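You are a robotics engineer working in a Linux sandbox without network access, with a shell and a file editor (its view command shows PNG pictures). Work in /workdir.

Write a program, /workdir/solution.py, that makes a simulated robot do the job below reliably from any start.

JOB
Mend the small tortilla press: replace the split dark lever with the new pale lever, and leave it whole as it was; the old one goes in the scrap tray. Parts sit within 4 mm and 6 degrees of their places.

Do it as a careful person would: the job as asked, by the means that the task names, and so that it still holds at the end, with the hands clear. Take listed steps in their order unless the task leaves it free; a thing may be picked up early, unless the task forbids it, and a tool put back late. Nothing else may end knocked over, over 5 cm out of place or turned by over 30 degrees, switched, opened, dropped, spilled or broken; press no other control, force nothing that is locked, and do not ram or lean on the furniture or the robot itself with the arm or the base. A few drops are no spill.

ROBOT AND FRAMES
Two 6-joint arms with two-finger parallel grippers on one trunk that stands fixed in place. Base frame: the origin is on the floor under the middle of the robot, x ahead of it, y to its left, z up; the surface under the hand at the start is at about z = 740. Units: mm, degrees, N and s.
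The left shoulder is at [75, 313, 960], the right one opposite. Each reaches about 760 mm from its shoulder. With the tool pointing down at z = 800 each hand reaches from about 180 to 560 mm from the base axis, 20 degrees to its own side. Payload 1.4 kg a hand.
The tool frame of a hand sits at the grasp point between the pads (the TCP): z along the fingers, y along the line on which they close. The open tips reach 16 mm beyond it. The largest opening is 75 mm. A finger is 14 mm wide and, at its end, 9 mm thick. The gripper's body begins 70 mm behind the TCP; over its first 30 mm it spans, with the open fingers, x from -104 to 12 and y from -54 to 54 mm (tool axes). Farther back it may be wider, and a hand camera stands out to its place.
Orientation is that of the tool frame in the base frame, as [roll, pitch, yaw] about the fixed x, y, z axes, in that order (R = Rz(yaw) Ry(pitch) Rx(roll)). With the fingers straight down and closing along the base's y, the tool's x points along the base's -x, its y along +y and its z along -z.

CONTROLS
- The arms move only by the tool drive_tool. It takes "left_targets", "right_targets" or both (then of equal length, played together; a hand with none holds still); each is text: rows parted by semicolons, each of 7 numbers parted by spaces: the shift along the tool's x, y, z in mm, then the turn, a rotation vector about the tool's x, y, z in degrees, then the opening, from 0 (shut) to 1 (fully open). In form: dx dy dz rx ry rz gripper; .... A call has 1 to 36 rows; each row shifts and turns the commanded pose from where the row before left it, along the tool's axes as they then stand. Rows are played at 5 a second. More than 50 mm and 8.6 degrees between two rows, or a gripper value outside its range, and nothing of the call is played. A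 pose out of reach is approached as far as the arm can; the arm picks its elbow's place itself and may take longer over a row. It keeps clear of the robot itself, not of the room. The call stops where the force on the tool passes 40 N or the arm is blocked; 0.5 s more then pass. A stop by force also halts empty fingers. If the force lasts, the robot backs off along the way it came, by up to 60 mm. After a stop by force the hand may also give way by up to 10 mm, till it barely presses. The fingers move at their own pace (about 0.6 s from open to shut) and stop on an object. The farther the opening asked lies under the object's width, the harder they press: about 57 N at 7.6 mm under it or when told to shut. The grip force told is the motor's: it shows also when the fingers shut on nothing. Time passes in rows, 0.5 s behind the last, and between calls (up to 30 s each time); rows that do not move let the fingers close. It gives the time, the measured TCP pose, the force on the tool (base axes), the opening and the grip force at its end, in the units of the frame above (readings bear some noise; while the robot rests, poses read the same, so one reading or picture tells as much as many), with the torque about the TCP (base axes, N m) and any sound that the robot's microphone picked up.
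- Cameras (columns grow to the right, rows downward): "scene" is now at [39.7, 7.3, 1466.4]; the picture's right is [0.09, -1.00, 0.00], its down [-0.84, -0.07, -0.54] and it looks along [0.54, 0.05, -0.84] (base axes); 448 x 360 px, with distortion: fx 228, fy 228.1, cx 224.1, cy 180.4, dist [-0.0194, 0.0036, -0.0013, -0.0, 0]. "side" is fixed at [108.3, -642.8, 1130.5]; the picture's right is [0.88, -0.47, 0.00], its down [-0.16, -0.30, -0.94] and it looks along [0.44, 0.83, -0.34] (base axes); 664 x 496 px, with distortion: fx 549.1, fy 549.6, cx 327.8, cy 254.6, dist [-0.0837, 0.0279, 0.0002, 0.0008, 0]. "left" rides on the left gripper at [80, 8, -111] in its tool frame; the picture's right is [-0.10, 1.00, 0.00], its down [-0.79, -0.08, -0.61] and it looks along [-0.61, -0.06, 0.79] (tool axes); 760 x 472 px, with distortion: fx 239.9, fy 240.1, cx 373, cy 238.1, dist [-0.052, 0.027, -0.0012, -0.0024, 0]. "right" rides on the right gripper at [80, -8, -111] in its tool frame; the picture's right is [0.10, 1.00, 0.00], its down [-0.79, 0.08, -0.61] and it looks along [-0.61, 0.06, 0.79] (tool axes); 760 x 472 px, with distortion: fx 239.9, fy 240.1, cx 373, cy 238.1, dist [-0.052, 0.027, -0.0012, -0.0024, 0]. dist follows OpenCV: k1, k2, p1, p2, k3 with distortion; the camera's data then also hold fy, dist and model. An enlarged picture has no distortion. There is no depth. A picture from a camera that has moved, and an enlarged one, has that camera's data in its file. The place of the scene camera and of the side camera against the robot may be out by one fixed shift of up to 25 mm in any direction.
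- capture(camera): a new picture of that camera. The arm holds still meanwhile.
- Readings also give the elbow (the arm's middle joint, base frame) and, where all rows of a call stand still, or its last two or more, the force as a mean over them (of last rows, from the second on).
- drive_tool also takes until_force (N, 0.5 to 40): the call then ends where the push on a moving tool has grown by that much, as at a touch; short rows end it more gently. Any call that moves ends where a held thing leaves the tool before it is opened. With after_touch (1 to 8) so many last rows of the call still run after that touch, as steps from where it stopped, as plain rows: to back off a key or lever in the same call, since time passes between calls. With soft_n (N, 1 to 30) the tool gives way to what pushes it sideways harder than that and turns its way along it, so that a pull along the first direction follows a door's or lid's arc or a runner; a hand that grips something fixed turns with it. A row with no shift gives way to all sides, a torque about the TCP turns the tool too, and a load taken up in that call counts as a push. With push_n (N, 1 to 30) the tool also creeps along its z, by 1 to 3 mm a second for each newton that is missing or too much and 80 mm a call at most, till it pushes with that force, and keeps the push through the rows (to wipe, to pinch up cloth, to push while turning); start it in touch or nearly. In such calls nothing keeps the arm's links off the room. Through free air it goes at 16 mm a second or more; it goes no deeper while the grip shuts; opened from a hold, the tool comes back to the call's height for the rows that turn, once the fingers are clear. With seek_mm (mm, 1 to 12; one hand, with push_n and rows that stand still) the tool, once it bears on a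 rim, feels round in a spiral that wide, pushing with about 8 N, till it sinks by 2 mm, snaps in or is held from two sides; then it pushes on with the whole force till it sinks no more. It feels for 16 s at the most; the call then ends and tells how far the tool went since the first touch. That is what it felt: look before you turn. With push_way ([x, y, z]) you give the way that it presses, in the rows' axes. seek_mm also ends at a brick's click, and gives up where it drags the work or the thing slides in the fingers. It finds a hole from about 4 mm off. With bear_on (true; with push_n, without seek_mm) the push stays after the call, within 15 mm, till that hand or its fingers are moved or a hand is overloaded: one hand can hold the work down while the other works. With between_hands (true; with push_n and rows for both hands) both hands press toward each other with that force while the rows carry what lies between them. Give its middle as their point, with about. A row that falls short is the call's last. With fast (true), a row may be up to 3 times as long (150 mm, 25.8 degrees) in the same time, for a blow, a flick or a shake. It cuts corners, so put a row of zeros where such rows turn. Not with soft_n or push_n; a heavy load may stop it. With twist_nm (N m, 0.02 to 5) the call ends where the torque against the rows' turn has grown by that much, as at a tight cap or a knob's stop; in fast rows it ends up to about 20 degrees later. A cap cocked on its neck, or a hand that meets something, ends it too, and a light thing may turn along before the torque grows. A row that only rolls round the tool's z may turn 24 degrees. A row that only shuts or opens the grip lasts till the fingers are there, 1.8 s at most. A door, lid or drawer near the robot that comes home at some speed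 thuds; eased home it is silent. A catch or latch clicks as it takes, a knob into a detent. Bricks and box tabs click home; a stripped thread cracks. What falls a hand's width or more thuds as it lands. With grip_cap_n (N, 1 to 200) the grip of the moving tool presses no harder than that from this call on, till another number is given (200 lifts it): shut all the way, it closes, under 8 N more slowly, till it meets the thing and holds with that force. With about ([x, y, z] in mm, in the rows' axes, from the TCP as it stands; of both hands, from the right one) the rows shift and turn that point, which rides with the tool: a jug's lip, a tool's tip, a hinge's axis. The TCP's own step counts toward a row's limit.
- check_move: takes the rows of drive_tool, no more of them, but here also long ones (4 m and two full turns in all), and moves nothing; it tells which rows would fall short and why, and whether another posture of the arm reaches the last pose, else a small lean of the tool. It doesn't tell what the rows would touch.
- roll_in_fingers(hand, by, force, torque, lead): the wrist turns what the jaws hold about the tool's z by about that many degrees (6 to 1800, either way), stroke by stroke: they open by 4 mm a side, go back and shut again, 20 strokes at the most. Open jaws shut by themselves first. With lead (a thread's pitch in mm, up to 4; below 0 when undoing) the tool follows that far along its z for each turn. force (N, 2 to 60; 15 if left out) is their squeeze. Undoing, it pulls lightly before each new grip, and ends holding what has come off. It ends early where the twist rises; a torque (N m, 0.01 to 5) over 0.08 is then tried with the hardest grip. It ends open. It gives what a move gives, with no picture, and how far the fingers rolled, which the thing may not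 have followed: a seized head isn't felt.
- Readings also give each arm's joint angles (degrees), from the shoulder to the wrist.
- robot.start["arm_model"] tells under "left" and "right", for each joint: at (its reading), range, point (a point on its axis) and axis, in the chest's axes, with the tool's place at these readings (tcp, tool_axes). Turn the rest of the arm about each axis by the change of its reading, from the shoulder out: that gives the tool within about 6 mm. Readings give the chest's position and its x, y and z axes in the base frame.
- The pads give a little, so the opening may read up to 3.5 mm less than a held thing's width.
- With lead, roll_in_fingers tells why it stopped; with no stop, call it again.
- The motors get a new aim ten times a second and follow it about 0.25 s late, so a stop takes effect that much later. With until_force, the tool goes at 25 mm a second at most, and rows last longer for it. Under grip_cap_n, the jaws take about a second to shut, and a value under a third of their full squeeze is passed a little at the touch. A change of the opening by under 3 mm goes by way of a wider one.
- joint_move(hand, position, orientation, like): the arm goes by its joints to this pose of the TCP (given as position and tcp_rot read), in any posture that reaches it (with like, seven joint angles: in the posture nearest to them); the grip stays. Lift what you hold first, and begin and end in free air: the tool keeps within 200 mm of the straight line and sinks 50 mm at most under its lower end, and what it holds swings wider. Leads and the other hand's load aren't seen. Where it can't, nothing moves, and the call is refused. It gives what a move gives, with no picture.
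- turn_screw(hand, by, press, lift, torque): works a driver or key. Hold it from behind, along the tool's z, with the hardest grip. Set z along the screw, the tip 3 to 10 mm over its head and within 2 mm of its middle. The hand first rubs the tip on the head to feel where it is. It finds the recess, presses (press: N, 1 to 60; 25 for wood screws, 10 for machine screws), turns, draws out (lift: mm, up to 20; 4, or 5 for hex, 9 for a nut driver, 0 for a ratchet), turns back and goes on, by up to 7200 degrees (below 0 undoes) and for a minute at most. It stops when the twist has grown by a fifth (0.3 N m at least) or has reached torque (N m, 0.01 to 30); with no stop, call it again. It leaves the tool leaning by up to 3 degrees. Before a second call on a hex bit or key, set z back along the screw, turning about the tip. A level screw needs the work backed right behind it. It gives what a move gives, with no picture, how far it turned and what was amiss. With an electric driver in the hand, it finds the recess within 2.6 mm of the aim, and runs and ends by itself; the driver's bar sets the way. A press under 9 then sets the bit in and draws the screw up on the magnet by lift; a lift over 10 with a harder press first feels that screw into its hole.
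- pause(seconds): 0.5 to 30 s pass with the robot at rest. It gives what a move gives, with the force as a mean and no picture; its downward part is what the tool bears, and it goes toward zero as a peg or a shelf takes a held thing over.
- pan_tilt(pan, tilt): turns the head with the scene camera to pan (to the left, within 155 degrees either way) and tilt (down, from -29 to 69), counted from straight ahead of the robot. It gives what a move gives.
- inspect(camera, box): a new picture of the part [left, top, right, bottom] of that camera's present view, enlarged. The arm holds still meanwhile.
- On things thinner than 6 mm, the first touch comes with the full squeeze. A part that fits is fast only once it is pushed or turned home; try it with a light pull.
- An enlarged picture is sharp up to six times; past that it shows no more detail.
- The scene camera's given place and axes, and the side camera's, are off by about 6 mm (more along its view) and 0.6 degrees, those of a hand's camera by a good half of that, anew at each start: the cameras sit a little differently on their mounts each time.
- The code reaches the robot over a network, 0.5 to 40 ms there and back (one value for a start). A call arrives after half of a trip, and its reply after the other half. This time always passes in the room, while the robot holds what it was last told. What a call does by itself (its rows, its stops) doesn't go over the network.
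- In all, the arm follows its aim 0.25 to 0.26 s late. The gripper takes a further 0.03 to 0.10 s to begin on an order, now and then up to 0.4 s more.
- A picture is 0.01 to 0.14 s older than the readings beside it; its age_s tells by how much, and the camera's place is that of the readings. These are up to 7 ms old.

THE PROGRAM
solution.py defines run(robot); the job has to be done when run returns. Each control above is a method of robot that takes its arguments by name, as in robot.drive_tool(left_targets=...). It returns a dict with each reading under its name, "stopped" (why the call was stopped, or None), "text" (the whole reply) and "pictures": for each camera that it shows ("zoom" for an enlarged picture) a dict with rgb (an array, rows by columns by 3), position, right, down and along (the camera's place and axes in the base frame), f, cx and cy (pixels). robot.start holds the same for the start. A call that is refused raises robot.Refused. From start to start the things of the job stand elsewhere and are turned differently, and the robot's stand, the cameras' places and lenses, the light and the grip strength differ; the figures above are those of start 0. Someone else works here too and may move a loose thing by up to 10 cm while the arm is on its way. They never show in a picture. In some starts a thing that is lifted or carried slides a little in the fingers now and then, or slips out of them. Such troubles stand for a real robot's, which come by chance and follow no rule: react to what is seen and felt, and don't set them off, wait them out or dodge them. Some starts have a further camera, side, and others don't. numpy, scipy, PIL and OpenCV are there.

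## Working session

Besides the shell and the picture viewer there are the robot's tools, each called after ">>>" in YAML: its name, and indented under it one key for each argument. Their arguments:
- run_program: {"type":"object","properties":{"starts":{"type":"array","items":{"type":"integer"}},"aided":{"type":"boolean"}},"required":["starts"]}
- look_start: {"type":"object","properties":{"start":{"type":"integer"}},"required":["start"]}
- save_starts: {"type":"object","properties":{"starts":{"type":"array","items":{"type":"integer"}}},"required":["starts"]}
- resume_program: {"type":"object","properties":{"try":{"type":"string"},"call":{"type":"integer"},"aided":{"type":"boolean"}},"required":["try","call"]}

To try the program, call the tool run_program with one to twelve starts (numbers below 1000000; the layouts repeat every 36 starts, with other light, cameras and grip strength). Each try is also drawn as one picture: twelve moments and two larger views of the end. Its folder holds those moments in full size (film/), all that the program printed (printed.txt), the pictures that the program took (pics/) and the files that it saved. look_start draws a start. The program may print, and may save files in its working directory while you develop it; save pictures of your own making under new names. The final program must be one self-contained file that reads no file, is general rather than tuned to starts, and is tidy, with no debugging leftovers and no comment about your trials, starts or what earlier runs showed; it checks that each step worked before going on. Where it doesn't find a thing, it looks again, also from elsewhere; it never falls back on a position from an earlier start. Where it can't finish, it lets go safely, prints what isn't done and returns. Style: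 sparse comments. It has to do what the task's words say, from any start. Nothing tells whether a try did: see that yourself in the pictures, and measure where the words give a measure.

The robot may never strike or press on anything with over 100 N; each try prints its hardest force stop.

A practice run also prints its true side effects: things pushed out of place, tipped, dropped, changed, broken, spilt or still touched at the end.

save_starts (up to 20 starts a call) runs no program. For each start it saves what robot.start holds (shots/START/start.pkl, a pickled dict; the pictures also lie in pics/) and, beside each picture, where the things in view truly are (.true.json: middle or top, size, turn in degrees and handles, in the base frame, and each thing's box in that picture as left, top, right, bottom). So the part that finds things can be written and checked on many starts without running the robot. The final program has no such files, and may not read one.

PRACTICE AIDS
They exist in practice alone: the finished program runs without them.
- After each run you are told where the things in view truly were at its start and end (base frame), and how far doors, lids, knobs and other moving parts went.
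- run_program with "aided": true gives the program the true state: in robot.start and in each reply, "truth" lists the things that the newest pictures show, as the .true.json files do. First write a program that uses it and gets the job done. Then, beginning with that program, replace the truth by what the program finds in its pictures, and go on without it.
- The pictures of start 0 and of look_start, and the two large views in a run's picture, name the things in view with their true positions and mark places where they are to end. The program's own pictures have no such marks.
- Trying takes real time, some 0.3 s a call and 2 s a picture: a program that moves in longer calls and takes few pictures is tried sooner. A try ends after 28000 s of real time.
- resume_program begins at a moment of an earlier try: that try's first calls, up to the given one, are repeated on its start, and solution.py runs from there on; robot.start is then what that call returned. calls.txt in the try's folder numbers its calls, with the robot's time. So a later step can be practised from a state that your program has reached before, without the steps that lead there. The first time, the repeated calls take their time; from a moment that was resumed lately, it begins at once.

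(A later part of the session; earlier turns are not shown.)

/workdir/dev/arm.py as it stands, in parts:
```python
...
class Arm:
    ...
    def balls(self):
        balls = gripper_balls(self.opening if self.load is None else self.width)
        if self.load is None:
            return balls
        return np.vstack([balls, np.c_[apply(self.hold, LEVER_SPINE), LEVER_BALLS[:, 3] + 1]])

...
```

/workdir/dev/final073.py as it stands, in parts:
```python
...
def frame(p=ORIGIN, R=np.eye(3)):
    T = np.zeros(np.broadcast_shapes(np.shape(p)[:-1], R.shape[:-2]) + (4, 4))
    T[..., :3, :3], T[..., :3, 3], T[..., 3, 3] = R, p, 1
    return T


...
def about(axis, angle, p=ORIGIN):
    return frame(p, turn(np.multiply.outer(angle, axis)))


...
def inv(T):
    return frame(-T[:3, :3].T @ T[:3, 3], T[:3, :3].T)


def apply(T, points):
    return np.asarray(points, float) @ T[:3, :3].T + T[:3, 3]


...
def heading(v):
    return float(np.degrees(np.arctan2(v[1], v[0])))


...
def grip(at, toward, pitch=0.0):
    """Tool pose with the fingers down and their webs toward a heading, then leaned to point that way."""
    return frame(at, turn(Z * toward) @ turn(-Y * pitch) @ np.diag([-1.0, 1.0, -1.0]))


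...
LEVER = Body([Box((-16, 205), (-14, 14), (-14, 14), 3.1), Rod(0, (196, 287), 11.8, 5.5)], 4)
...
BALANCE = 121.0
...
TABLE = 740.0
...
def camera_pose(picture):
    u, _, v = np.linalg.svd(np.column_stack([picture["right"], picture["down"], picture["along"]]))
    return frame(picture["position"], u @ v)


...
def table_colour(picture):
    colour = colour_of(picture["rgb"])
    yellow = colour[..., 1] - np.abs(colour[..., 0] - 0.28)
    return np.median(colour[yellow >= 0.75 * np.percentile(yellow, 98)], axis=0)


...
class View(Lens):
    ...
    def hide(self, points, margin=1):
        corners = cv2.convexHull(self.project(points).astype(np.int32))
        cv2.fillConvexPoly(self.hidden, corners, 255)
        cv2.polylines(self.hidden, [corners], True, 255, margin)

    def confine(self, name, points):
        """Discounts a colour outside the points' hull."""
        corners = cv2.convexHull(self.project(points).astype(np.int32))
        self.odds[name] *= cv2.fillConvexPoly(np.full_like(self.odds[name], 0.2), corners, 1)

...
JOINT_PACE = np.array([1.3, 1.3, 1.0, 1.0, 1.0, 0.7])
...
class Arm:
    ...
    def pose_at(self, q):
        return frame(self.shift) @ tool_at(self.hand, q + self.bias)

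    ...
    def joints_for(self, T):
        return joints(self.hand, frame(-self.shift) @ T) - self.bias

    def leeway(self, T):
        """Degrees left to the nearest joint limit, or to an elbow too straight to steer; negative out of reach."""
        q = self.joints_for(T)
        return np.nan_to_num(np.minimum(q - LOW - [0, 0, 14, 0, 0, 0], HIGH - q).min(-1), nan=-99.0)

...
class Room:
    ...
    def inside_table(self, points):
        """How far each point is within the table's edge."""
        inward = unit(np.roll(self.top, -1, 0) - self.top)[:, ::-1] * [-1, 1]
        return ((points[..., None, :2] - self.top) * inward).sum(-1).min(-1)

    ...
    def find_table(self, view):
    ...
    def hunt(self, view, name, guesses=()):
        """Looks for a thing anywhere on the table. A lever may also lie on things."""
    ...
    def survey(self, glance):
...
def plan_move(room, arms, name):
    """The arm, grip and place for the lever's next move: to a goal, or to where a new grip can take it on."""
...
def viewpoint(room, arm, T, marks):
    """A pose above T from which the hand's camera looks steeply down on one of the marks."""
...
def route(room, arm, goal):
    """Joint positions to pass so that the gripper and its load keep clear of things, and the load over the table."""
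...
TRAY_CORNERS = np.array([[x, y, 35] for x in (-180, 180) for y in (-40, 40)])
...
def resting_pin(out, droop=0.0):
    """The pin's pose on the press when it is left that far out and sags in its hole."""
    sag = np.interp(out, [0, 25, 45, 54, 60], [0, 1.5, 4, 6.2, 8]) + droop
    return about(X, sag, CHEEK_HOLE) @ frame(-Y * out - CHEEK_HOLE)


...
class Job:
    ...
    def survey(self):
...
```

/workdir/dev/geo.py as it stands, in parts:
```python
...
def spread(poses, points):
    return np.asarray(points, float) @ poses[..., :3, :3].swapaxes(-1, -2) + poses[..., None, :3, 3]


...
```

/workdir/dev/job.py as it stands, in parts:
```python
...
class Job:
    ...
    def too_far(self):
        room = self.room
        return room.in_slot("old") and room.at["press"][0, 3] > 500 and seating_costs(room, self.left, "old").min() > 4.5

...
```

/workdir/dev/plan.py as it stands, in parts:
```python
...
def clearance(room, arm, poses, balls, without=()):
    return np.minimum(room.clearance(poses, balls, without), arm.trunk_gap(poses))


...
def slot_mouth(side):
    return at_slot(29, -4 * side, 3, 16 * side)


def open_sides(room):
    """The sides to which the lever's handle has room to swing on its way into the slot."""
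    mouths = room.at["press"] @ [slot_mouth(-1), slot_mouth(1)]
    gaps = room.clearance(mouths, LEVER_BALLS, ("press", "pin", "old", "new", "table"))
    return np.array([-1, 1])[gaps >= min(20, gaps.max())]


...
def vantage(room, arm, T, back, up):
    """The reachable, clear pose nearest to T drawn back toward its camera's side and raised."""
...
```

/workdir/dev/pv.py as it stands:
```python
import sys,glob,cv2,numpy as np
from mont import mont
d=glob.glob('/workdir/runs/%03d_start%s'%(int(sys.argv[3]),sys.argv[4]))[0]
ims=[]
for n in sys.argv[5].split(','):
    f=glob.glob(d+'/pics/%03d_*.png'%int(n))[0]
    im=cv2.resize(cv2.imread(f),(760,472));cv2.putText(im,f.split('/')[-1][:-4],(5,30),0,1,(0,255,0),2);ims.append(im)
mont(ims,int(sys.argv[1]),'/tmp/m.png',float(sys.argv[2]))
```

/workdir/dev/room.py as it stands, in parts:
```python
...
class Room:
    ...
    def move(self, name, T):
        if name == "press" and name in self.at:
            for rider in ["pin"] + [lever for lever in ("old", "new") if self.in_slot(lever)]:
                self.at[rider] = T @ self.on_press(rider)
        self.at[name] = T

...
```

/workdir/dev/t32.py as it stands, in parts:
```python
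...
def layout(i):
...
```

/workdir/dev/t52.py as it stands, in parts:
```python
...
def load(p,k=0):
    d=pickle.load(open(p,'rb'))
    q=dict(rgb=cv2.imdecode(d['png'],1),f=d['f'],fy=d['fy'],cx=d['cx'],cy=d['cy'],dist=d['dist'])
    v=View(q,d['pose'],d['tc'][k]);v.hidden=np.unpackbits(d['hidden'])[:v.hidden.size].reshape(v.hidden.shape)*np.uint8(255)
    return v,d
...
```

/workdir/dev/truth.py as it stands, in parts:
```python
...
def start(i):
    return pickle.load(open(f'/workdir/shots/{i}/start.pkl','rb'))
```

```bash
cd /workdir/dev; cat arm.py
```

```text
from kin import *
from vision import *


# ---------------------------------------------------------------- arms

OPEN, AJAR, SNUG = 75.0, 54.0, 38.0
JOINT_LEVER = np.array([7.0, 7.5, 5.0, 4.2, 3.0, 1.2])  # mm at the fingers for one degree
JOINT_PACE = np.array([1.3, 1.3, 1.0, 1.0, 1.0, 0.7])
JOINT_PLAY = np.array([0.18, 0.06, 0.06, 0.03, 0.11, 0.07])
JOINT_SETS = np.unpackbits(np.arange(1, 64, dtype=np.uint8)[:, None], axis=1)[:, 2:]


class Trouble(Exception):
    pass


def gripper_balls(width):
    """Balls (x, y, z, radius) that fill the gripper."""
    finger = np.array([[0, 4, 11, 6], [0, 4, -2, 6], [-19, 4, -6, 6], [0, 5, -17, 8], [-39, 7, -27, 11],
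                       [-6, 9, -44, 14], [-61, 9, -51, 18]]) + [0, width / 2, 0, 0]
    half = np.vstack([finger, [[x, 36, -88, 23] for x in (-86, -46, -6)]])
    both = np.stack([half, half * [1, -1, 1, 1]], 1).reshape(-1, 4)
    return np.vstack([both, [[45, 0, -108, 16], [84, 0, -117, 24], [-44, 0, -145, 42]]])


class Arm:
    """Poses are true ones, in the room. The wrist's bias and a shift carry the readings over to them."""

    def __init__(self, robot, hand):
        self.robot, self.hand, self.q = robot, hand, np.zeros(6)
        self.note(robot.start)
        self.aim, self.opening = self.read, OPEN
        self.bias, self.shift, self.origin = np.zeros(6), np.zeros(3), np.zeros(3)
        self.lens = robot.start["pictures"][hand]
        self.mount = inv(self.read) @ camera_pose(self.lens)
        self.drag = np.ones((2, 6))
        self.other = self.table_colour = self.load = self.hold = None

    def note(self, reply):
        self.read = frame(reply[self.hand + "_position"],
                          Rotation.from_euler("xyz", reply[self.hand + "_tcp_rot"], degrees=True).as_matrix())
        motors = joints(self.hand, self.read)
        self.q = np.clip(self.q, motors - JOINT_PLAY, motors + JOINT_PLAY)
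        self.width = reply[self.hand + "_gripper_width"]

    def pose_at(self, q):
        return frame(self.shift) @ tool_at(self.hand, q + self.bias)

    @property
    def pose(self):
        return self.pose_at(self.q)

    def learn_pose(self, T):
        dip, yaw, roll = np.degrees(wrist_angles(np.radians(self.q[0]), T))
        self.bias[3:] = wrap([dip + 90 - self.q[1] - self.q[2], yaw, roll] - self.q[3:])
        self.shift = self.shift + T[:3, 3] - self.pose[:3, 3]

    def joints_for(self, T):
        return joints(self.hand, frame(-self.shift) @ T) - self.bias

    def leeway(self, T):
        """Degrees left to the nearest joint limit, or to an elbow too straight to steer; negative out of reach."""
        q = self.joints_for(T)
        return np.nan_to_num(np.minimum(q - LOW - [0, 0, 14, 0, 0, 0], HIGH - q).min(-1), nan=-99.0)

    def trunk_gap(self, T):
        """How far the hand is from where the robot holds it back to protect itself."""
        return BODIES["robot"].gap(tool_at(self.hand, np.nan_to_num(self.joints_for(T))), gripper_balls(AJAR)) - 5

    def friction(self, q, way):
        """How far each joint's aim must lead for it to move that way."""
        reach = norm(apply(tool_at(self.hand, q), WRIST)[:2] - BASE[self.hand][:2])
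        usual = np.array([[0.55, 0.0035 * reach, 0.95, 1.15, 1.05, 0.8],
                          [0.55, max(0.8, 0.0072 * reach - 0.7), 1.3, 1.35, 1.05, 0.8]]) * self.drag
        return way * np.where(way > 0, usual[0], usual[1])

    def send(self, aims, hold=0, **options):
        rows = []
        for q in aims:
            T = tool_at(self.hand, np.clip(q, LOW, HIGH))
            whole = inv(self.aim) @ T
            for left in range(int(max(norm(whole[:3, 3]) / 45, norm(turn_of(whole)) / 8)) + 1, 0, -1):
                step = inv(self.aim) @ T
                rows.append(np.round(np.r_[step[:3, 3], turn_of(step)] / left, 3))
                self.aim = self.aim @ frame(rows[-1][:3], turn(rows[-1][3:]))
        rows += [np.zeros(6)] * hold
        for i in range(0, len(rows), 36):
            text = ";".join(" ".join(f"{v:.3f}" for v in (*row, self.opening / OPEN)) for row in rows[i:i + 36])
            reply = self.robot.drive_tool(**{self.hand + "_targets": text}, **options)
            self.note(reply)
            if reply["stopped"] or any("out of reach" in key for key in reply):
                self.anchor(reply)
                self.other.anchor(reply)
                raise Trouble(f"the {self.hand} arm fell short: {reply['stopped'] or 'out of reach'}")

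    def anchor(self, reply):
        """Commands the pose that was read, as a stop leaves both arms' rows counting from an unknown one."""
        self.note(reply)
        self.aim = self.read
        position, orientation, like = (reply[f"{self.hand}_{key}"] for key in ("position", "tcp_rot", "joint angles"))
        self.note(self.robot.joint_move(hand=self.hand, position=position, orientation=orientation, like=like))

    def lead(self, aims, way, turned, hold=1):
        """Plays joint aims, and learns the friction of the joints that moved on from where they last turned."""
        self.q = turned
        self.send(aims, hold)
        lag, usual = aims[-1] - self.q, self.friction(self.q, way)
        for j in np.flatnonzero(way * (self.q - turned) > 0.12):
            gain, side = np.clip(lag[j] / usual[j], 0.55, 1.45) ** 0.4, int(way[j] < 0)
            self.drag[side, j] = np.clip(self.drag[side, j] * gain, 0.4, 1.9)

    def follow(self, path, hold=1):
        """Runs through joint positions with each aim leading by its joint's friction."""
        if np.isnan(path).any():
            raise Trouble(f"a move is out of the {self.hand} hand's reach")
        anchor, turned, way, aims = self.q, self.q, np.zeros(6), []
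        for i, q in enumerate(path):
            ahead = path[min(i + 2, len(path) - 1)] - anchor
            moving = np.abs(ahead) * JOINT_LEVER > 0.35
            turned = np.where(moving & (ahead * way < 0), anchor, turned)
            way = np.where(moving, np.sign(ahead), way)
            anchor = np.where(moving, q, anchor)
            aims.append(q + self.friction(q, way))
        self.lead(aims, way, turned, hold)

    def glide(self, *poses, step=12.0):
        """Straight lines from pose to pose."""
        path = []
        for a, b in zip((self.pose,) + poses, poses):
            shift, spin = b[:3, 3] - a[:3, 3], turn_of(inv(a) @ b)
            n = int(max(norm(shift), 4 * norm(spin)) / step) + 1
            s = np.arange(1, n + 1)[:, None] / n
            path.extend(self.joints_for(frame(a[:3, 3] + shift * s, a[:3, :3] @ turn(spin * s))))
        self.follow(np.array(path))

    def swing(self, corners, step=4.0):
        """Straight lines in the joints from corner to corner, through free air."""
        path = []
        for a, b in zip([self.q, *corners], corners):
            n = int(np.ceil(np.abs((b - a) * JOINT_PACE).max() / step))
            path.extend(np.linspace(a, b, n + 1)[1:])
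        self.follow(np.array(path + [corners[-1]]), hold=2)

    def offset(self, T, q):
        D = inv(T) @ self.pose_at(q)
        return np.r_[D[:3, 3], 1.2 * turn_of(D)]

    def miss(self, T):
        return norm(self.offset(T, self.q))

    def correction(self, T):
        """The joint steps that best make up the way to T, sparing joints whose jerk would outweigh their help."""
        off = self.offset(T, self.q)
        J = np.column_stack([self.offset(T, q) - off for q in self.q + 0.1 * np.eye(6)]) / 0.1 * JOINT_SETS[:, None]
        steps = -np.linalg.solve(J.swapaxes(1, 2) @ J + 0.4 * np.eye(6), (off @ J)[..., None])
        left = ((J @ steps)[..., 0] + off) ** 2 + 0.12 ** 2 * (J ** 2).sum(2)
        return steps[left.sum(1).argmin(), :, 0]

    def settle(self, T, within=0.8, tries=12):
        """Creeps up on a pose close by: a joint that sticks is led a little farther each time."""
        for attempt in range(tries):
            if self.miss(T) < within * 1.12 ** attempt:
                break
            step, last = self.correction(T), joints(self.hand, self.aim)
            way = np.sign(step)
            usual = np.abs(self.friction(self.q, way))
            aim = self.q + step + way * np.clip(way * (last - self.q) + 0.05, 0.85 * usual, usual + 0.9)
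            aim = np.where(way, aim, joints(self.hand, self.read))
            self.lead([(last + aim) / 2, aim], way, self.q)
        self.relax()

    def relax(self):
        self.send([joints(self.hand, self.read)])

    def fingers(self, opening, **options):
        self.opening = opening
        self.send([], hold=3, **options)

    def balls(self):
        balls = gripper_balls(self.opening if self.load is None else self.width)
        if self.load is None:
            return balls
        return np.vstack([balls, np.c_[apply(self.hold, LEVER_SPINE), LEVER_BALLS[:, 3] + 1]])

    def look(self, points=None, margin=12.0):
        """A picture from the hand, enlarged onto the points if some are given."""
        camera = self.pose @ self.mount
        if points is None:
            picture = self.robot.capture(camera=self.hand)["pictures"][self.hand]
        else:
            box = Lens(self.lens, camera).box(points, margin)
            picture = self.robot.inspect(camera=self.hand, box=box)["pictures"]["zoom"]
        if self.table_colour is None:
            self.table_colour = table_colour(picture)
        view = View(picture, camera, self.table_colour)
        view.hide_gripper(self.pose, self.width)
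        view.hide_behind(ROBOT_EDGE + self.origin)
        return view

    def learn_mount(self):
        box = Lens(self.lens, self.mount).box(np.vstack([FINGER_OUTLINE + Y * s * self.width / 2 for s in (-1, 1)]), 18)
        picture = self.robot.inspect(camera=self.hand, box=box)["pictures"]["zoom"]
        error, share = mount_error(View(picture, self.mount, ORIGIN), self.width)
        if share < 0.5:
            raise Trouble(f"the {self.hand} camera doesn't show its fingers")
        self.mount = frame(error) @ self.mount
```

```bash
cd /workdir/dev; cat t70.py; cat room.py; sed -n 1,60p dbg.py
```

```text
from t32 import *
import sys,time
from multiprocessing import Pool
def one(x):
    i,k=x
    j=layout(i);m=j.room;g=np.random.default_rng(i*100+k)
    if k:
        S=about(Z,g.normal()*0.6,g.normal(size=3)*[8,8,0])
        m.at={n:T if n in('robot','table') else S@T for n,T in m.at.items()};m.top=apply(S,np.c_[m.top,0*m.top[:,0]])[:,:2]+[g.uniform(-5,10),0]
        for a in j.arms: a.bias[3:]=g.normal(size=3)*3;a.shift=S[:3,3]+g.normal(size=3)*6
        m.at['robot']=frame(S[:3,3]);m.tray_home=m.at['tray']
    if j.too_far(): m.move('press',frame(-26*m.at['press'][:3,1])@m.at['press'])
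    m.at['pin']=m.at['press']@resting_pin(56);o=''
    for name in ('old','new'):
        for n in range(4):
            try: a,h,pl,kind=plan_move(m,j.arms,name)
            except Trouble: o+=' X';break
            o+=f' {name[0]}{a.hand[0]}{h[0,3]:.0f}'
            if kind not in('scrap','seat'):
                o+=f':{kind[:2]}'+('L' if pl[2,3]>790 else 'B' if pl[2,3]>760 else '')+f'{m.inside_table(apply(pl,X*BALANCE)):.0f}'
                if pl[2,3]>760: o+='/%.0f'%m.clearance(pl@h,gripper_balls(SNUG),(name,'table'))
            m.at[name]=pl
            if kind not in('relay','drag'): break
    return o
if __name__=='__main__':
    K=list(map(int,sys.argv[1].split(',')));I=list(map(int,sys.argv[2:])) or [i for i in range(36) if i!=30]
    R=Pool(2).map(one,[(i,k) for i in I for k in K],1)
    for n,i in enumerate(I): print(i,' |'.join(R[n*len(K):(n+1)*len(K)]))
from arm import *


# ---------------------------------------------------------------- the room

WORDS = {"press": "press", "tray": "scrap tray", "old": "dark lever", "new": "pale lever", "pin": "pin"}
HEIGHT = {"press": TABLE + PIVOT_HEIGHT, "tray": TABLE, "old": TABLE + 14, "new": TABLE + 14}
REGION = np.stack(np.meshgrid(np.arange(150.0, 800, 5), np.arange(-460.0, 440, 5), [TABLE], indexing="ij"), -1)[:, :, 0]
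PIN_BERTH = 8.0
UNDERSIDE = np.array([[[x, y, 0] for y in (-7, 7)] for x in np.arange(-9.0, 282, 5)])


def levelled(name, T, height, eye):
    """The pose laid level with its middle at that height on the same line of sight."""
    middle = BODIES[name].middle
    ray = apply(T, middle) - eye
    return about(Z, heading(T[:, 0]), eye + ray * (height - eye[2]) / ray[2]) @ frame(-middle)


class Room:
    """Where things are, as last seen."""

    def __init__(self, robot):
        self.robot = robot
        self.at = {"robot": frame(), "table": frame()}
        robot.pan_tilt(pan=0, tilt=60)
        self.lens = self.table_colour = self.top = self.tray_home = None
        self.setbacks, self.refuted, self.balked = 0, [], []
        self.on_side = self.fallen = self.lost = False

    def varied(self, cost, by):
        """Stirs up costs after setbacks, so that the next try goes another way."""
        return cost + by * min(self.setbacks, 4) * np.random.default_rng(self.setbacks).random(cost.shape)

    def balking(self, tools):
        """A cost for tool poses near those at which the fingers have failed."""
        return sum(3 * (np.linalg.norm(tools[..., :3, 3] - spot, axis=-1) < 25) for spot in self.balked)

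    def things(self):
        return {name: T for name, T in self.at.items() if name in WORDS}

    def clearance(self, poses, balls, without=()):
        return np.min([BODIES[name].gap(inv(T) @ poses, balls) - PIN_BERTH * (name == "pin")
                       for name, T in self.at.items() if name not in without], 0)

    def inside_table(self, points):
        """How far each point is within the table's edge."""
        inward = unit(np.roll(self.top, -1, 0) - self.top)[:, ::-1] * [-1, 1]
        return ((points[..., None, :2] - self.top) * inward).sum(-1).min(-1)

    def on_press(self, name):
        return inv(self.at["press"]) @ self.at[name]

    def in_slot(self, name):
        return name in self.at and bool((np.abs(self.on_press(name)[:3, 3]) < [25, 8, 12]).all())

    def in_tray(self, name):
        if not {name, "tray"} <= self.at.keys():
            return False
        ends = apply(inv(self.at["tray"]) @ self.at[name], LEVER_SPINE[[0, -1]])
        return bool((np.abs(ends) < [178, 50, 32]).all())

    def move(self, name, T):
        if name == "press" and name in self.at:
            for rider in ["pin"] + [lever for lever in ("old", "new") if self.in_slot(lever)]:
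                self.at[rider] = T @ self.on_press(rider)
        self.at[name] = T

    def look(self, points, margin):
        if self.lens is None:
            self.lens = self.robot.capture(camera="scene")["pictures"]["scene"]
        box = Lens(self.lens, camera_pose(self.lens)).box(points, margin)
        picture = self.robot.inspect(camera="scene", box=box)["pictures"]["zoom"]
        if self.table_colour is None:
            self.table_colour = table_colour(picture)
        view = View(picture, camera_pose(picture), self.table_colour)
        if self.top is None:
            self.find_table(view)
        view.hide([[x, y, TABLE] for x in (0, self.top[:, 0].min()) for y in (-700, 700)])
        view.confine("old", np.insert(self.top, 2, TABLE, 1))  # the floor is as dark as that lever
        return view

    def find_table(self, view):
        bare = cv2.morphologyEx(np.uint8(view.odds_at("table", REGION) > 0.6), cv2.MORPH_OPEN, np.ones((3, 3))) > 0
        wide = bare.sum(1) > 44
        if not wide.any():
            raise Trouble("the table isn't to be seen")
        bare[:wide.argmax()] = False
        self.top = cv2.convexHull(REGION[bare][:, :2].astype(np.float32))[:, 0].astype(float)
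        white = (view.odds_at("leaflet", REGION) > 0.7) & (self.inside_table(REGION) > 15)
        white = cv2.morphologyEx(np.uint8(white), cv2.MORPH_OPEN, np.ones((1, 25))) > 0
        foot = REGION[white.argmax(0), np.arange(white.shape[1]), :2][white.any(0)]
        if len(foot) > 30:
            dx, dy, x, y = cv2.fitLine(foot.astype(np.float32), cv2.DIST_L1, 0, 0.01, 0.01)[:, 0]
            middle = (foot[0, 1] + foot[-1, 1]) / 2
            self.at["leaflet"] = (about(Z, -np.degrees(np.arctan(dx / dy)), (x + (middle - y) * dx / dy, middle, TABLE))
                                  @ about(Y, 25))

    def rest(self, name, poses):
        """Lets a lever down from level poses till it bears on the table or on what stands there."""
        if BODIES[name] is not LEVER:
            return poses
        points = spread(poses, UNDERSIDE.reshape(-1, 3))
        floor = np.full(points.shape[:2], TABLE)
        on_pale = name == "old" and self.at["new"][2, 3] < HEIGHT["new"] + 5
        for support in ["press", "tray"] + ["new"] * int(on_pale):
            x, y, _ = apply(inv(self.at[support]), points).transpose(2, 0, 1)
            for box in (box for box in BODIES[support].shapes if box is not LID_HANDLE):
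                over = (x > box.lo[0] - 1) & (x < box.hi[0] + 1) & (y > box.lo[1] - 1) & (y < box.hi[1] + 1)
                floor = np.maximum(floor, over * (box.hi[2] + self.at[support][2, 3]))
        floor, dips = floor.reshape(len(poses), -1, 2).max(2), np.arange(-30, 31, 1.5)
        heights = np.array([(floor + slope * (UNDERSIDE[:, 0, 0] - BALANCE)).max(1) for slope in np.tan(np.radians(dips))])
        lift = heights.min(0) + 14 - poses[:, 2, 3]
        return poses @ about(Y, dips[heights.argmin(0)], X * BALANCE + np.outer(lift, Z)) @ frame(-X * BALANCE)

    def fit(self, view, name, guess):
        """A thing's pose near a guess, and the shares of its contour and its colour that agree with the picture."""
        middle = BODIES[name].middle
        others = {"old": guess, "pin": guess} if name == "press" else {"press": self.at["press"]}
        T, share = locate(view, name, guess, grid((24, 3), (9, 3), 0, 0, 0, (4, 2)), [15, 15, 10, 0.5, 0.5, 4], others, 1)
        height = apply(guess, middle)[2] if BODIES[name] is LEVER else HEIGHT[name] + middle[2]
        rested = self.rest(name, levelled(name, T, height, view.pose[:3, 3])[None])[0]
        afloat = max(abs(apply(rested, middle)[2] - height) - 6, 0)
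        return rested, share - afloat / 100, colour_match(view, name, T[None], 0.7)[0]

    def ends_agree(self, view, name, T):
        """Whether a lever's colour stops where its ends should be, as far as the picture tells."""
        for end in (-16, 287) if BODIES[name] is LEVER else ():
            strip = grid((34, 1), (5, 5), 0, 0, 0, 0)[:, :3] + [end, 0, -14]
            covered, points = LEVER.hides(apply(inv(T), view.pose[:3, 3]), strip), apply(T, strip)
            seen = view.shows(view.project(points)) & (self.inside_table(points) > 10)
            on, off = (view.odds_at(name, points)[seen & part] for part in (covered, ~covered))
            if min(len(on), len(off)) > 30 and view.scale(points.mean(0)) > 0.9 and on.mean() - off.mean() < 0.15:
                return False
        return True

    def hunt(self, view, name, guesses=()):
        """Looks for a thing anywhere on the table. A lever may also lie on things."""
        middle = BODIES[name].middle
        spots = REGION[::2, ::2].reshape(-1, 3) + Z * (HEIGHT[name] + middle[2] - TABLE)
        spots = spots[self.inside_table(spots) > 0]
        lever = BODIES[name] is LEVER
        guesses, fits = [*guesses, *(self.at[known] for known in [name] + ["press"] * lever if known in self.at)], []
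        for up in (0, 40, 78) if lever else (0,):
            guesses += list(search(view, name, spots + Z * up, self.rest, 6))
            fits += [self.fit(view, name, guess) for guess in guesses[len(fits):]]
            T, share, match = max(fits, key=lambda fit: fit[1] + fit[2] - 0.1 * lever * self.times_refuted(name, fit[0]))
            if share + match > 1.2 and T[2, 3] < HEIGHT[name] + 10:
                break
        if share < 0.4 or match < 0.35:
            raise Trouble(f"the {WORDS[name]} isn't to be seen")
        return T

    def times_refuted(self, name, T):
        return sum(norm(apply(T, LEVER_ENDS) - apply(wrong, LEVER_ENDS)) < 25 for thing, wrong in self.refuted if thing == name)

    def find(self, view, name, glance):
        """Hunts in the head's view, and for a lever once more close up. Failing that, in a glance from elsewhere."""
        try:
            T = self.hunt(view, name)
            if BODIES[name] is LEVER:
                T = self.hunt(self.look(apply(T, LEVER_ENDS), 70), name, nudge(T, LEVER.middle, grid(0, 0, 0, 0, 0, (180, 180))[1:]))
            return T
        except Trouble:
            return self.hunt(glance(), name)

    def survey(self, glance):
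        view = self.look(REGION[[0, 0, -1, -1], [0, -1, 0, -1]] + X * 10, 0)
        self.move("press", self.find(view, "press", glance))
        if "pin" not in self.at:
            self.at["pin"] = self.at["old"] = self.at["press"]
        for name in ("tray", "new") if self.lost else ("tray", "new", "old"):
            if not self.in_slot(name):
                self.at[name] = self.find(view, name, glance)
        if self.tray_home is None:
            self.tray_home = self.at["tray"]
        if not self.in_slot("new"):
            self.on_side = hole_on_top(self.look(apply(self.at["new"], [ORIGIN]), 60), self.at["new"])
from job import *
import pickle, sys
np.set_printoptions(precision=1, suppress=True, linewidth=200)
COL={'table':(0,200,230),'new':(200,255,255),'old':(40,40,40),'press':(30,70,140),'tray':(150,150,150),'pin':(0,0,255),'leaflet':(255,200,200)}
def six(T): return np.r_[T[:3,3],turn_of(T)]
def flat(x,y,z,a): return about(Z,a,(x,y,z))
def s6(T): return ' '.join('%.1f'%v for v in six(T))
class D: moves=[]; n=0; view=None; im=None; log=[]; depth=0; time=0; calls=0; job=None; truth={}
def log(*a):
    D.log.append('%5.0f %3d '%(D.time,D.calls)+'  '*D.depth+' '.join(str(x) for x in a))
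def flush():
    if D.view is not None: cv2.imwrite('d%03d.jpg'%D.n,D.im,[1,88])
    pickle.dump(D.moves,open('moves.pkl','wb'))
    open('log.txt','w').write('\n'.join(D.log)+'\n')
_locate=locate
def locate(view,name,T,offsets,doubt,others,count=2,centre=None):
    R,q=_locate(view,name,T,offsets,doubt,others,count,centre)
    if view is not D.view:
        flush();D.view=view;D.n+=1;D.im=view.rgb[:,:,::-1].copy()
        D.im[view.hidden>0]=D.im[view.hidden>0]*0.8+np.array([40,0,0])
        cv2.putText(D.im,str(D.n),(4,22),0,0.8,(0,0,255),2)
        pickle.dump(dict(png=cv2.imencode('.png',view.rgb)[1],f=view.focus[0],fy=view.focus[1],cx=view.centre[0],cy=view.centre[1],dist=view.dist,pose=view.pose,hidden=np.packbits(view.hidden>0),name=name,T=T,truth=dict(D.truth),others=dict(others),at=dict(D.job.room.at),tc=[a.table_colour for a in D.job.arms]+[D.job.room.table_colour]),open('d%03d.pkl'%D.n,'wb'))
    m=colour_match(view,name,R[None])[0]
    if count>1 or q+m>1.3 and view.pose[2,3]<1300:
        p=view.contour(name,R,others)[0]
        for u in view.project(p): cv2.circle(D.im,tuple(np.round(u*8).astype(int)),7,{'press':(0,255,0),'pin':(255,255,0),'tray':(0,255,255)}.get(name,(255,0,255)),-1,cv2.LINE_AA,3)
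        log('#%d'%D.n,name,'q%.2f c%.2f'%(q,m),'d',s6(inv(T)@R))
    return R,q
def traced(cls,name,post=None):
    f=getattr(cls,name)
    def g(self,*a,**k):
        if not post: log(name,*[x.hand if isinstance(x,Arm) else x for x in a if isinstance(x,(Arm,str,list))])
        D.depth+=1
        try: r=f(self,*a,**k)
        except Exception as e:
            if not getattr(e,'told',0): log('!!',name,repr(e));print('t%d'%D.time,name,end=' ');e.told=1
            raise
        finally: D.depth-=1
        if post: post(self,r,*a)
        return r
    setattr(cls,name,g)
for n in 'pull_closer survey calibrate check_pivot drag shove grasp_knob slide_pin let_go draw_pin drive_pin grasp lift lay hand_over set_down scrap seat align move_lever release recover'.split():
    if hasattr(Job,n): traced(Job,n)
def true_fork():
    t=D.truth
    if 'small tortilla press' not in t: return ''
    P=flat(*t['small tortilla press']['centre'][:2],838,t['small tortilla press']['yaw'])@frame((-120,0,0));o='TRUE'
    if 'red-knobbed pivot pin' in t: o+=' pin %s'%(apply(inv(P),t['red-knobbed pivot pin']['centre'])+[0,8.5,0])[1:]
    if 'new pale lever' in t and t['new pale lever']['centre'][2]>800: o+=' new %.1f'%(apply(inv(P),t['new pale lever']['centre'])[0]-135.5)
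    return o
def _fork(j,r,arm,*a):
    m=j.room;log('fork out %.1f'%j.pin_out(),*[n+' %.1f'%m.on_press(n)[0,3] for n in ('old','new') if m.in_slot(n)],true_fork())
traced(Job,'see_pin',_fork)
traced(Job,'see_load',lambda j,r,arm,v:log('hold',inv(arm.hold)[:3,3],'pitch %.1f'%np.degrees(np.arccos(-arm.hold[2,2])),'w',arm.width,'on press',s6(inv(j.room.at['press'])@arm.pose@arm.hold)))
traced(Job,'bring',lambda j,r,*a:log('bring'))
traced(Arm,'settle',lambda a,r,T,*x:log('settle %.1f'%a.miss(T),(inv(T)@a.pose)[:3,3],'F',D.reply[a.hand+'_ft_force']))
traced(Arm,'fingers',lambda a,r,o:log('fingers',o,a.width,D.reply[a.hand+'_gripper_force']))
traced(Arm,'learn_mount',lambda a,r:log('mount',a.mount[:3,3]))
traced(Arm,'learn_pose',lambda a,r,T:log('bias',a.bias[3:],a.shift) if a not in D.job.calibrated else 0)
def _hunt(m,r,view,name,*a):
```

```bash
cd /workdir/dev; cmp ../solution.py final073.py && echo same; cat t32.py; time python t70.py 0,1,2 10
```

```text
same
from rv import *
import glob,re,os
from truth import start
class Fake:
    def __init__(s,st): s.start=st
    def pan_tilt(s,**k): pass
def layout(i):
    f=f'/tmp/lay{i}.pkl'
    d=sorted(glob.glob(f'/workdir/runs/02[3-7]_start{i}'))[-1];run=int(d.split('/')[-1][:3])
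    j=Job(Fake(start(i)));m=j.room
    if not os.path.exists(f):
        v,dd=load(run,1,i);m.find_table(v);m.look=lambda *a:v;m.survey(None);pickle.dump((m.at,m.top),open(f,'wb'))
    m.at,m.top=pickle.load(open(f,'rb'));m.tray_home=m.at["tray"]
    b=[np.array(re.findall(r'-?\d+\.\d*',l.split('bias')[1]),float) for l in open(d+'/log.txt') if ' bias ' in l]
    for a,x in zip((j.right,j.left),b):
        a.bias[3:]=x[:3];a.shift=x[3:]
        a.q=a.joints_for(grip((330,BASE[a.hand][1]*.3,900),0,12));a.origin=(a.pose-tool_at(a.hand,a.q))[:3,3]
    m.at['robot']=frame(np.mean([a.origin for a in j.arms],0))
    return j
if __name__=='__main__':
  import sys
  for i in list(map(int,sys.argv[1:])) or [i for i in range(36) if i!=30]:
    j=layout(i);m=j.room;o=f'{i} x{m.at["press"][0,3]:.0f} c{seating_costs(m,j.left,"old").min():.1f}'
    if j.too_far(): m.move('press',frame(-26*m.at['press'][:3,1])@m.at['press']);o+=f' pull c{seating_costs(m,j.left,"old").min():.1f}'
    m.at['pin']=m.at['press']@resting_pin(56)
    m.on_side=bool(os.environ.get('SIDE'))
    for name in ('old','new'):
        for k in range(4):
            try: a,g,pl,fin=plan_move(m,j.arms,name)[:4]
            except Trouble as e: o+=' X';break
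            el=min(a.joints_for(frame(Z*z)@T@g)[2] for z in (0,40) for T in (m.at[name],pl))
            o+=f' |{name[0]} {a.hand[0]}{g[0,3]:.0f}/{180*(g[0,0]>0)}/{np.degrees(np.arccos(-g[2,2])):.0f}'+('' if fin in('scrap','seat') else ' '+fin[0])+(f' e{el:.0f}' if el<45 else '')
            if m.on_side and fin=='turn':
                T=leaned(a,pl)@g;o+=f' at {apply(pl,X*121).round()} h{heading(pl[:,0]):.0f} lee {a.leeway(T):.0f} gap {clearance(m,a,T,gripper_balls(SNUG),("new","table")):.0f} q {a.joints_for(T).round()}'
            m.at[name]=pl
            if fin not in('relay','drag'): break
    print(o,flush=True)
10  ol120:re85 or120 nl62 | ol120:re106 or120 nl62 | ol120:re83 or120 nl62
real	0m8.194s
user	0m10.198s
sys	0m1.628s
```

```bash
cd /workdir/dev; cat > t73.py <<'E'
from t32 import *
import json
def pic(run,s,n):
    f=glob.glob(f'/workdir/runs/{run:03d}_start{s}/pics/{n:03d}_*.png')[0]
    p=json.load(open(f[:-4]+'.json'));p['rgb']=cv2.imread(f)[:,:,::-1].copy();return p
def view_of(m,p):
    if m.table_colour is None: m.table_colour=table_colour(p)
    v=View(p,camera_pose(p),m.table_colour)
    if m.top is None: m.find_table(v)
    v.hide([[x, y, TABLE] for x in (0, m.top[:, 0].min()) for y in (-700, 700)])
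    v.confine("old", np.insert(m.top, 2, TABLE, 1));return v
if __name__=='__main__':
    j=layout(10);m=j.room
    print('old layout top x',m.top[:,0].min(),m.top[:,0].max(),'y',m.top[:,1].min(),m.top[:,1].max(),'press',m.at['press'][:3,3])
    m.top=None;m.table_colour=None;m.at={k:m.at[k] for k in('robot','table')}
    v=view_of(m,pic(73,478,9));m.look=lambda *a:v;m.survey(None)
    print('478 top x',m.top[:,0].min(),m.top[:,0].max(),'y',m.top[:,1].min(),m.top[:,1].max(),'press',m.at['press'][:3,3])
    m.at['pin']=m.at['press']@resting_pin(56)
    pickle.dump((m.at,m.top),open('/tmp/l478.pkl','wb'))
    a,h,pl,kind=plan_move(m,j.arms,'old');print(kind,a.hand,h[:3,3],pl[:3,3],heading(pl[:,0]),m.inside_table(apply(pl,[[-16,0,0],X*BALANCE,[287,0,0]])))
    v=view_of(m,pic(73,478,119));del m.at['old'];T=m.hunt(v,'old');print(T[:3,3],heading(T[:,0]),m.inside_table(apply(T,[[-16,0,0],X*BALANCE,[287,0,0]])))
E
python t73.py; python pv.py 2 0.8 073 478 9,119,120,152
```

```text
old layout top x 275.0 795.0 y -290.0 370.0 press [491.7 282.7 838. ]
478 top x 265.0 795.0 y -305.0 365.0 press [488.9 273.5 838. ]
relay left [120.   0.   8.] [282.2 212.7 754. ] -50.00000000000001 [  6.9  95.  201.7]
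[277.7 241.6 754. ] -59.66917459178428 [  4.7  73.8 157.7]
```

View /tmp/m.png

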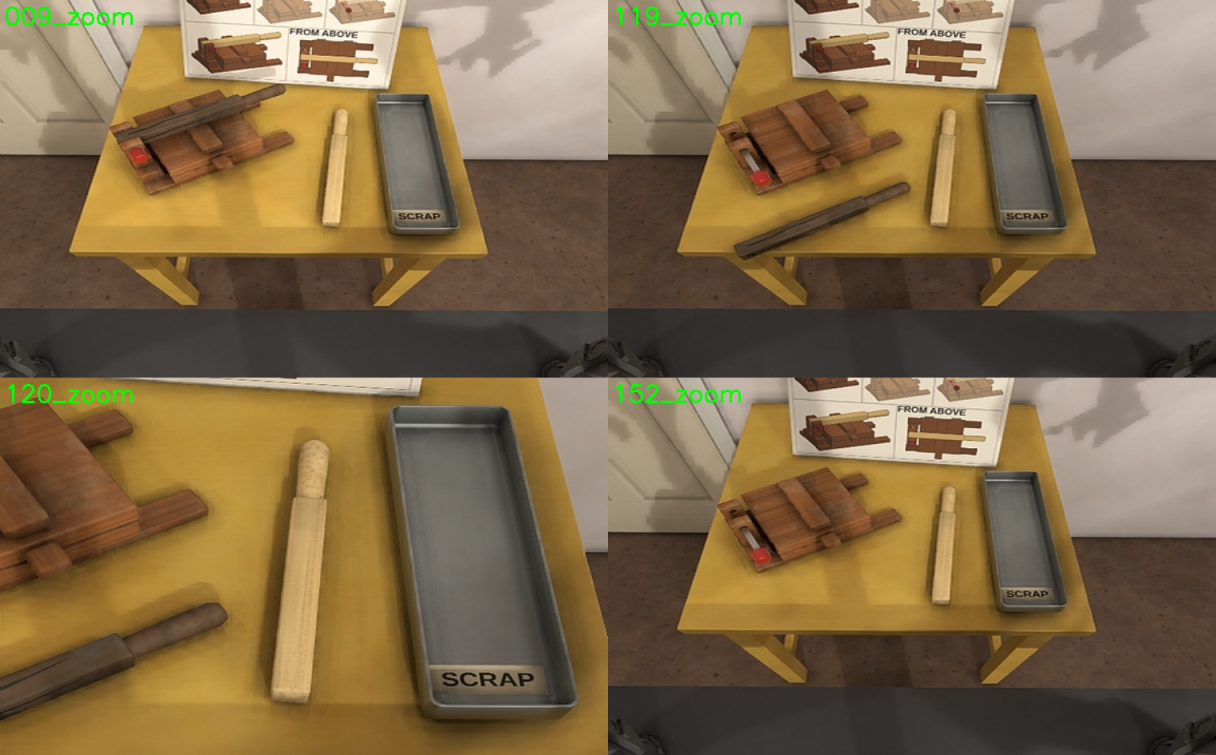

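```bash
cd /workdir/dev; cat > t74.py <<'E'
from t73 import *
j=layout(10);m=j.room;m.at,m.top=pickle.load(open('/tmp/l478.pkl','rb'));m.tray_home=m.at['tray'];m.setbacks=1
a=j.right
p=pic(73,478,142);C=camera_pose(p)
st=start(10);mount=a.mount
read=C@inv(mount);print('read',read[:3,3],heading(read[:,0]),np.degrees(np.arccos(-read[2,2])))
a.bias[:]=0;a.shift[:]=0;a.q=a.joints_for(read);print(a.q)
L=about(Z,-59.7,(277.7,241.6,754+40));print('tool in lever',(inv(L)@read)[:3,3])
a.load='old';del m.at['old'];a.hold=inv(grip((120,0,8),180*((inv(L)@read)[0,0]>0),np.degrees(np.arccos(-read[2,2]))));a.width=26
for yaw in (0,180):
    goal=m.at['tray']@about(Z,yaw,Z*18)@frame(-LEVER.middle)
    print('yaw',yaw,'leeway',a.leeway(goal@inv(a.hold)))
    if a.leeway(goal@inv(a.hold))<3: continue
    V=viewpoint(m,a,goal@inv(a.hold),apply(m.at['tray'],TRAY_CORNERS));R=route(m,a,V)
    path=[]
    for x,y in zip([a.q,*R],R):
        n=int(np.ceil(np.abs((y-x)*JOINT_PACE).max()/4));path.extend(np.linspace(x,y,n+1)[1:])
    for i,q in enumerate(path):
        T=a.pose_at(q);Lv=T@a.hold
        print(i+1,T[:3,3].round(),'head %.0f'%heading(Lv[:,0]),'dip %.0f'%np.degrees(np.arcsin(Lv[2,0])),'roll %.0f'%np.degrees(np.arcsin(Lv[2,1])),m.inside_table(apply(Lv,[[-16,0,0],X*BALANCE,[287,0,0]])).round())
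E
python t74.py; ls ../runs/073_start478/film
```

```text
read [353.  134.9 799.4] -64.18543299456543 25.540974875811457
[ 52.4  64.9  45.8  61.2  24.3 -62.5]
tool in lever [130.1  11.2   5.4]
yaw 0 leeway 70.14677927984826
1 [350. 130. 804.] head -62 dip 0 roll -4 [ 22.  85. 162.]
2 [347. 125. 809.] head -62 dip 0 roll -4 [ 18.  82. 158.]
3 [343. 119. 814.] head -62 dip 0 roll -4 [ 15.  78. 155.]
4 [339. 114. 818.] head -62 dip 0 roll -4 [ 11.  74. 151.]
5 [335. 107. 822.] head -62 dip 0 roll -4 [  6.  70. 146.]
6 [330. 101. 826.] head -62 dip 0 roll -4 [  2.  65. 142.]
7 [325.  93. 829.] head -62 dip 0 roll -4 [ -3.  60. 137.]
8 [342.  71. 833.] head -70 dip 2 roll -4 [ 30.  77. 134.]
9 [356.  48. 836.] head -77 dip 3 roll -4 [ 61.  91. 127.]
10 [369.  25. 840.] head -85 dip 4 roll -3 [ 92. 104. 118.]
11 [380.   1. 842.] head -93 dip 5 roll -3 [121. 114. 106.]
12 [389. -23. 845.] head -101 dip 6 roll -3 [148. 123.  93.]
13 [396. -47. 847.] head -108 dip 6 roll -2 [173. 130.  78.]
14 [401. -71. 849.] head -116 dip 6 roll -1 [195. 135.  62.]
15 [404. -95. 851.] head -124 dip 6 roll -1 [215. 138.  45.]
16 [ 406. -119.  852.] head -132 dip 6 roll -0 [231. 140.  29.]
17 [ 406. -142.  853.] head -140 dip 5 roll 0 [245. 140.  13.]
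18 [ 405. -164.  853.] head -148 dip 5 roll 0 [212. 139.  -2.]
19 [ 402. -186.  853.] head -156 dip 4 roll 1 [174. 118. -15.]
20 [ 399. -208.  853.] head -164 dip 3 roll 1 [135.  97. -27.]
21 [ 394. -228.  852.] head -172 dip 1 roll 0 [ 96.  77. -37.]
22 [ 387. -248.  851.] head -180 dip 0 roll 0 [ 57.  57. -45.]
23 [ 388. -248.  836.] head -180 dip -0 roll 0 [ 57.  57. -44.]
24 [ 387. -248.  821.] head -180 dip -0 roll 0 [ 57.  57. -45.]
yaw 180 leeway -51.618365058464065
00_0s.png
01_20s.png
02_57s.png
03_93s.png
04_120s.png
05_154s.png
06_203s.png
07_265s.png
08_345s.png
09_507s.png
10_633s.png
11_748s.png
```

```bash
cd /workdir/dev; mkdir -p bak073; cp geo.py kin.py shapes.py vision.py arm.py room.py plan.py job.py bak073/; cat > t75.py <<'E'
from t32 import *
import sys
from multiprocessing import Pool
def go(m,a,goal,rec):
    R=route(m,a,goal);path=[a.q]
    for x,y in zip([a.q,*R],R):
        n=int(np.ceil(np.abs((y-x)*JOINT_PACE).max()/4));path.extend(np.linspace(x,y,n+1)[1:])
    P=a.pose_at(np.array(path));L=P@a.hold
    ins=m.inside_table(spread(L,np.array([[-16,0,0],X*BALANCE,[287,0,0]],float)))
    rec.append(np.c_[ins[:,1],ins[:,[0,2]].min(1),spread(L,[X*BALANCE])[:,0,2]-754,clearance(m,a,P,a.balls())]);a.q=R[-1]
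def one(x):
    i,k=x
    j=layout(i);m=j.room;g=np.random.default_rng(i*100+k)
    if k:
        S=about(Z,g.normal()*0.6,g.normal(size=3)*[8,8,0])
        m.at={n:T if n in('robot','table') else S@T for n,T in m.at.items()};m.top=apply(S,np.c_[m.top,0*m.top[:,0]])[:,:2]+[g.uniform(-5,10),0]
        for a in j.arms: a.bias[3:]=g.normal(size=3)*3;a.shift=S[:3,3]+g.normal(size=3)*6
        m.at['robot']=frame(S[:3,3]);m.tray_home=m.at['tray']
    if j.too_far(): m.move('press',frame(-26*m.at['press'][:3,1])@m.at['press'])
    m.at['pin']=m.at['press']@resting_pin(56);o='';rec=[]
    for name in ('old','new'):
        for n in range(4):
            try:
                a,h,pl,kind=plan_move(m,j.arms,name)
                o+=f' {name[0]}{a.hand[0]}{h[0,3]:.0f}'
                if kind not in('scrap','seat'): o+=f':{kind[:2]}'+('L' if pl[2,3]>790 else 'B' if pl[2,3]>760 else '')+f'{m.inside_table(apply(pl,X*BALANCE)):.0f}'
                if kind in('scrap','seat','relay'):
                    a.q=a.joints_for(frame(Z*40)@m.at.pop(name)@h);a.load,a.hold,a.width=name,inv(h),26
                    if kind=='scrap': go(m,a,viewpoint(m,a,pl@h,apply(m.at['tray'],TRAY_CORNERS)),rec)
                    if kind=='seat':
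                        tool=lambda p:m.at['press']@p@h
                        side=max(open_sides(m),key=lambda s:a.leeway(tool(slot_mouth(s))));go(m,a,vantage(m,a,tool(slot_mouth(side)),25,50),rec)
                    else: go(m,a,frame(Z*40)@pl@h,rec)
                    a.load=None
            except Trouble as e: o+=' X'+str(e);break
            m.at[name]=pl
            if kind not in('relay','drag'): break
    return o,np.vstack(rec)
if __name__=='__main__':
    K=list(map(int,sys.argv[1].split(',')));I=list(map(int,sys.argv[2:])) or [i for i in range(36) if i!=30]
    R=Pool(2).map(one,[(i,k) for i in I for k in K],1)
    for n,i in enumerate(I): print(i,' |'.join(o+' [%d n<80:%d min%.0f gap%.0f]'%(len(r),(r[:,0]<80).sum(),r[:,0].min(),r[:,3].min()) for o,r in R[n*len(K):(n+1)*len(K)]))
    A=np.vstack([r for o,r in R]);print('rows',len(A),'<40',(A[:,0]<40).sum(),'<60',(A[:,0]<60).sum(),'<80',(A[:,0]<80).sum(),'<100',(A[:,0]<100).sum(),'end out',(A[:,1]<0).sum(),'height',A[:,2].mean().round(),'gap<12',(A[:,3]<12).sum(),'gap<20',(A[:,3]<20).sum())
E
time python t75.py 1 | tee /tmp/before.txt; grep -l -E "left the (tool|fingers)" ../runs/06[3-6]_*/printed.txt ../runs/073_*/printed.txt
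```

```text
0  or160 nr120:re74 nl62 [79 n<80:17 min50 gap11]
1  ol120:re96 or120 nl62 [72 n<80:13 min54 gap11]
2  or120 nr120:re162 nl62 [70 n<80:0 min96 gap-0]
3  ol160 nl62 [52 n<80:0 min94 gap11]
4  or160 nl62 [76 n<80:0 min96 gap11]
5  ol62:reL164 or120 nr120:re127 nl62 [69 n<80:4 min57 gap11]
6  ol62 nl62 [64 n<80:0 min94 gap11]
7  or120 nr120:reB185 nl62 [56 n<80:0 min91 gap11]
8  ol120:re139 or120 nr120:re109 nl62 [90 n<80:1 min76 gap11]
9  or160 nr120:re144 nl62 [65 n<80:5 min55 gap11]
10  ol120:re106 or120 nl62 [73 n<80:13 min54 gap11]
11  ol120:re117 or120 nr120:re132 nl62 [72 n<80:9 min54 gap11]
12  or120 nr62 [43 n<80:0 min96 gap11]
13  ol120:re70 or120 nr120:re99 nl62 [104 n<80:18 min55 gap11]
14  or120 nl62 [65 n<80:0 min93 gap8]
15  or160 nl62 [61 n<80:0 min95 gap11]
16  or160 nr120:re164 nl62 [64 n<80:6 min57 gap11]
17  ol120:reB204 or120 nl62 [69 n<80:5 min55 gap11]
18  ol120:re89 or120 nr120:re164 nl62 [87 n<80:9 min52 gap11]
19  or120 nl120:re93 nl62 [65 n<80:2 min59 gap11]
20  or160 nl120:re178 nl62 [92 n<80:0 min96 gap11]
21  ol120:re74 or120 nl62 [86 n<80:20 min53 gap11]
22  or160 nr120:re82 nr160 [88 n<80:5 min53 gap11]
23  ol62 nl62 [62 n<80:0 min94 gap11]
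24  ol160:re196 or120 nr120:re151 nl62 [71 n<80:5 min58 gap11]
25  ol62 nl62 [51 n<80:0 min96 gap11]
26  or120 nr120:re267 nl62 [82 n<80:0 min101 gap11]
27  ol120:re112 or120 nl62 [81 n<80:8 min53 gap11]
28  ol120:reL177 or120 nr120:re136 nl62 [72 n<80:4 min56 gap11]
29  ol62 nl62 [51 n<80:0 min97 gap11]
31  ol120:re78 or120 nl62 [77 n<80:10 min53 gap11]
32  or160 nl62 [63 n<80:6 min58 gap11]
33  or120 nl62 [59 n<80:0 min95 gap11]
34  or120 nr120:re203 nl62 [58 n<80:0 min91 gap11]
35  or120 nl62 [70 n<80:0 min95 gap11]
rows 2459 <40 0 <60 55 <80 160 <100 486 end out 295 height 106.0 gap<12 37 gap<20 58
../runs/063_start314/printed.txt
../runs/063_start319/printed.txt
../runs/063_start321/printed.txt
../runs/064_start337/printed.txt
../runs/064_start344/printed.txt
../runs/064_start347/printed.txt
../runs/065_start350/printed.txt
../runs/065_start352/printed.txt
../runs/065_start355/printed.txt
../runs/065_start359/printed.txt
../runs/066_start365/printed.txt
../runs/066_start370/printed.txt
../runs/073_start478/printed.txt
real	1m31.228s
user	2m40.812s
sys	0m12.063s
```

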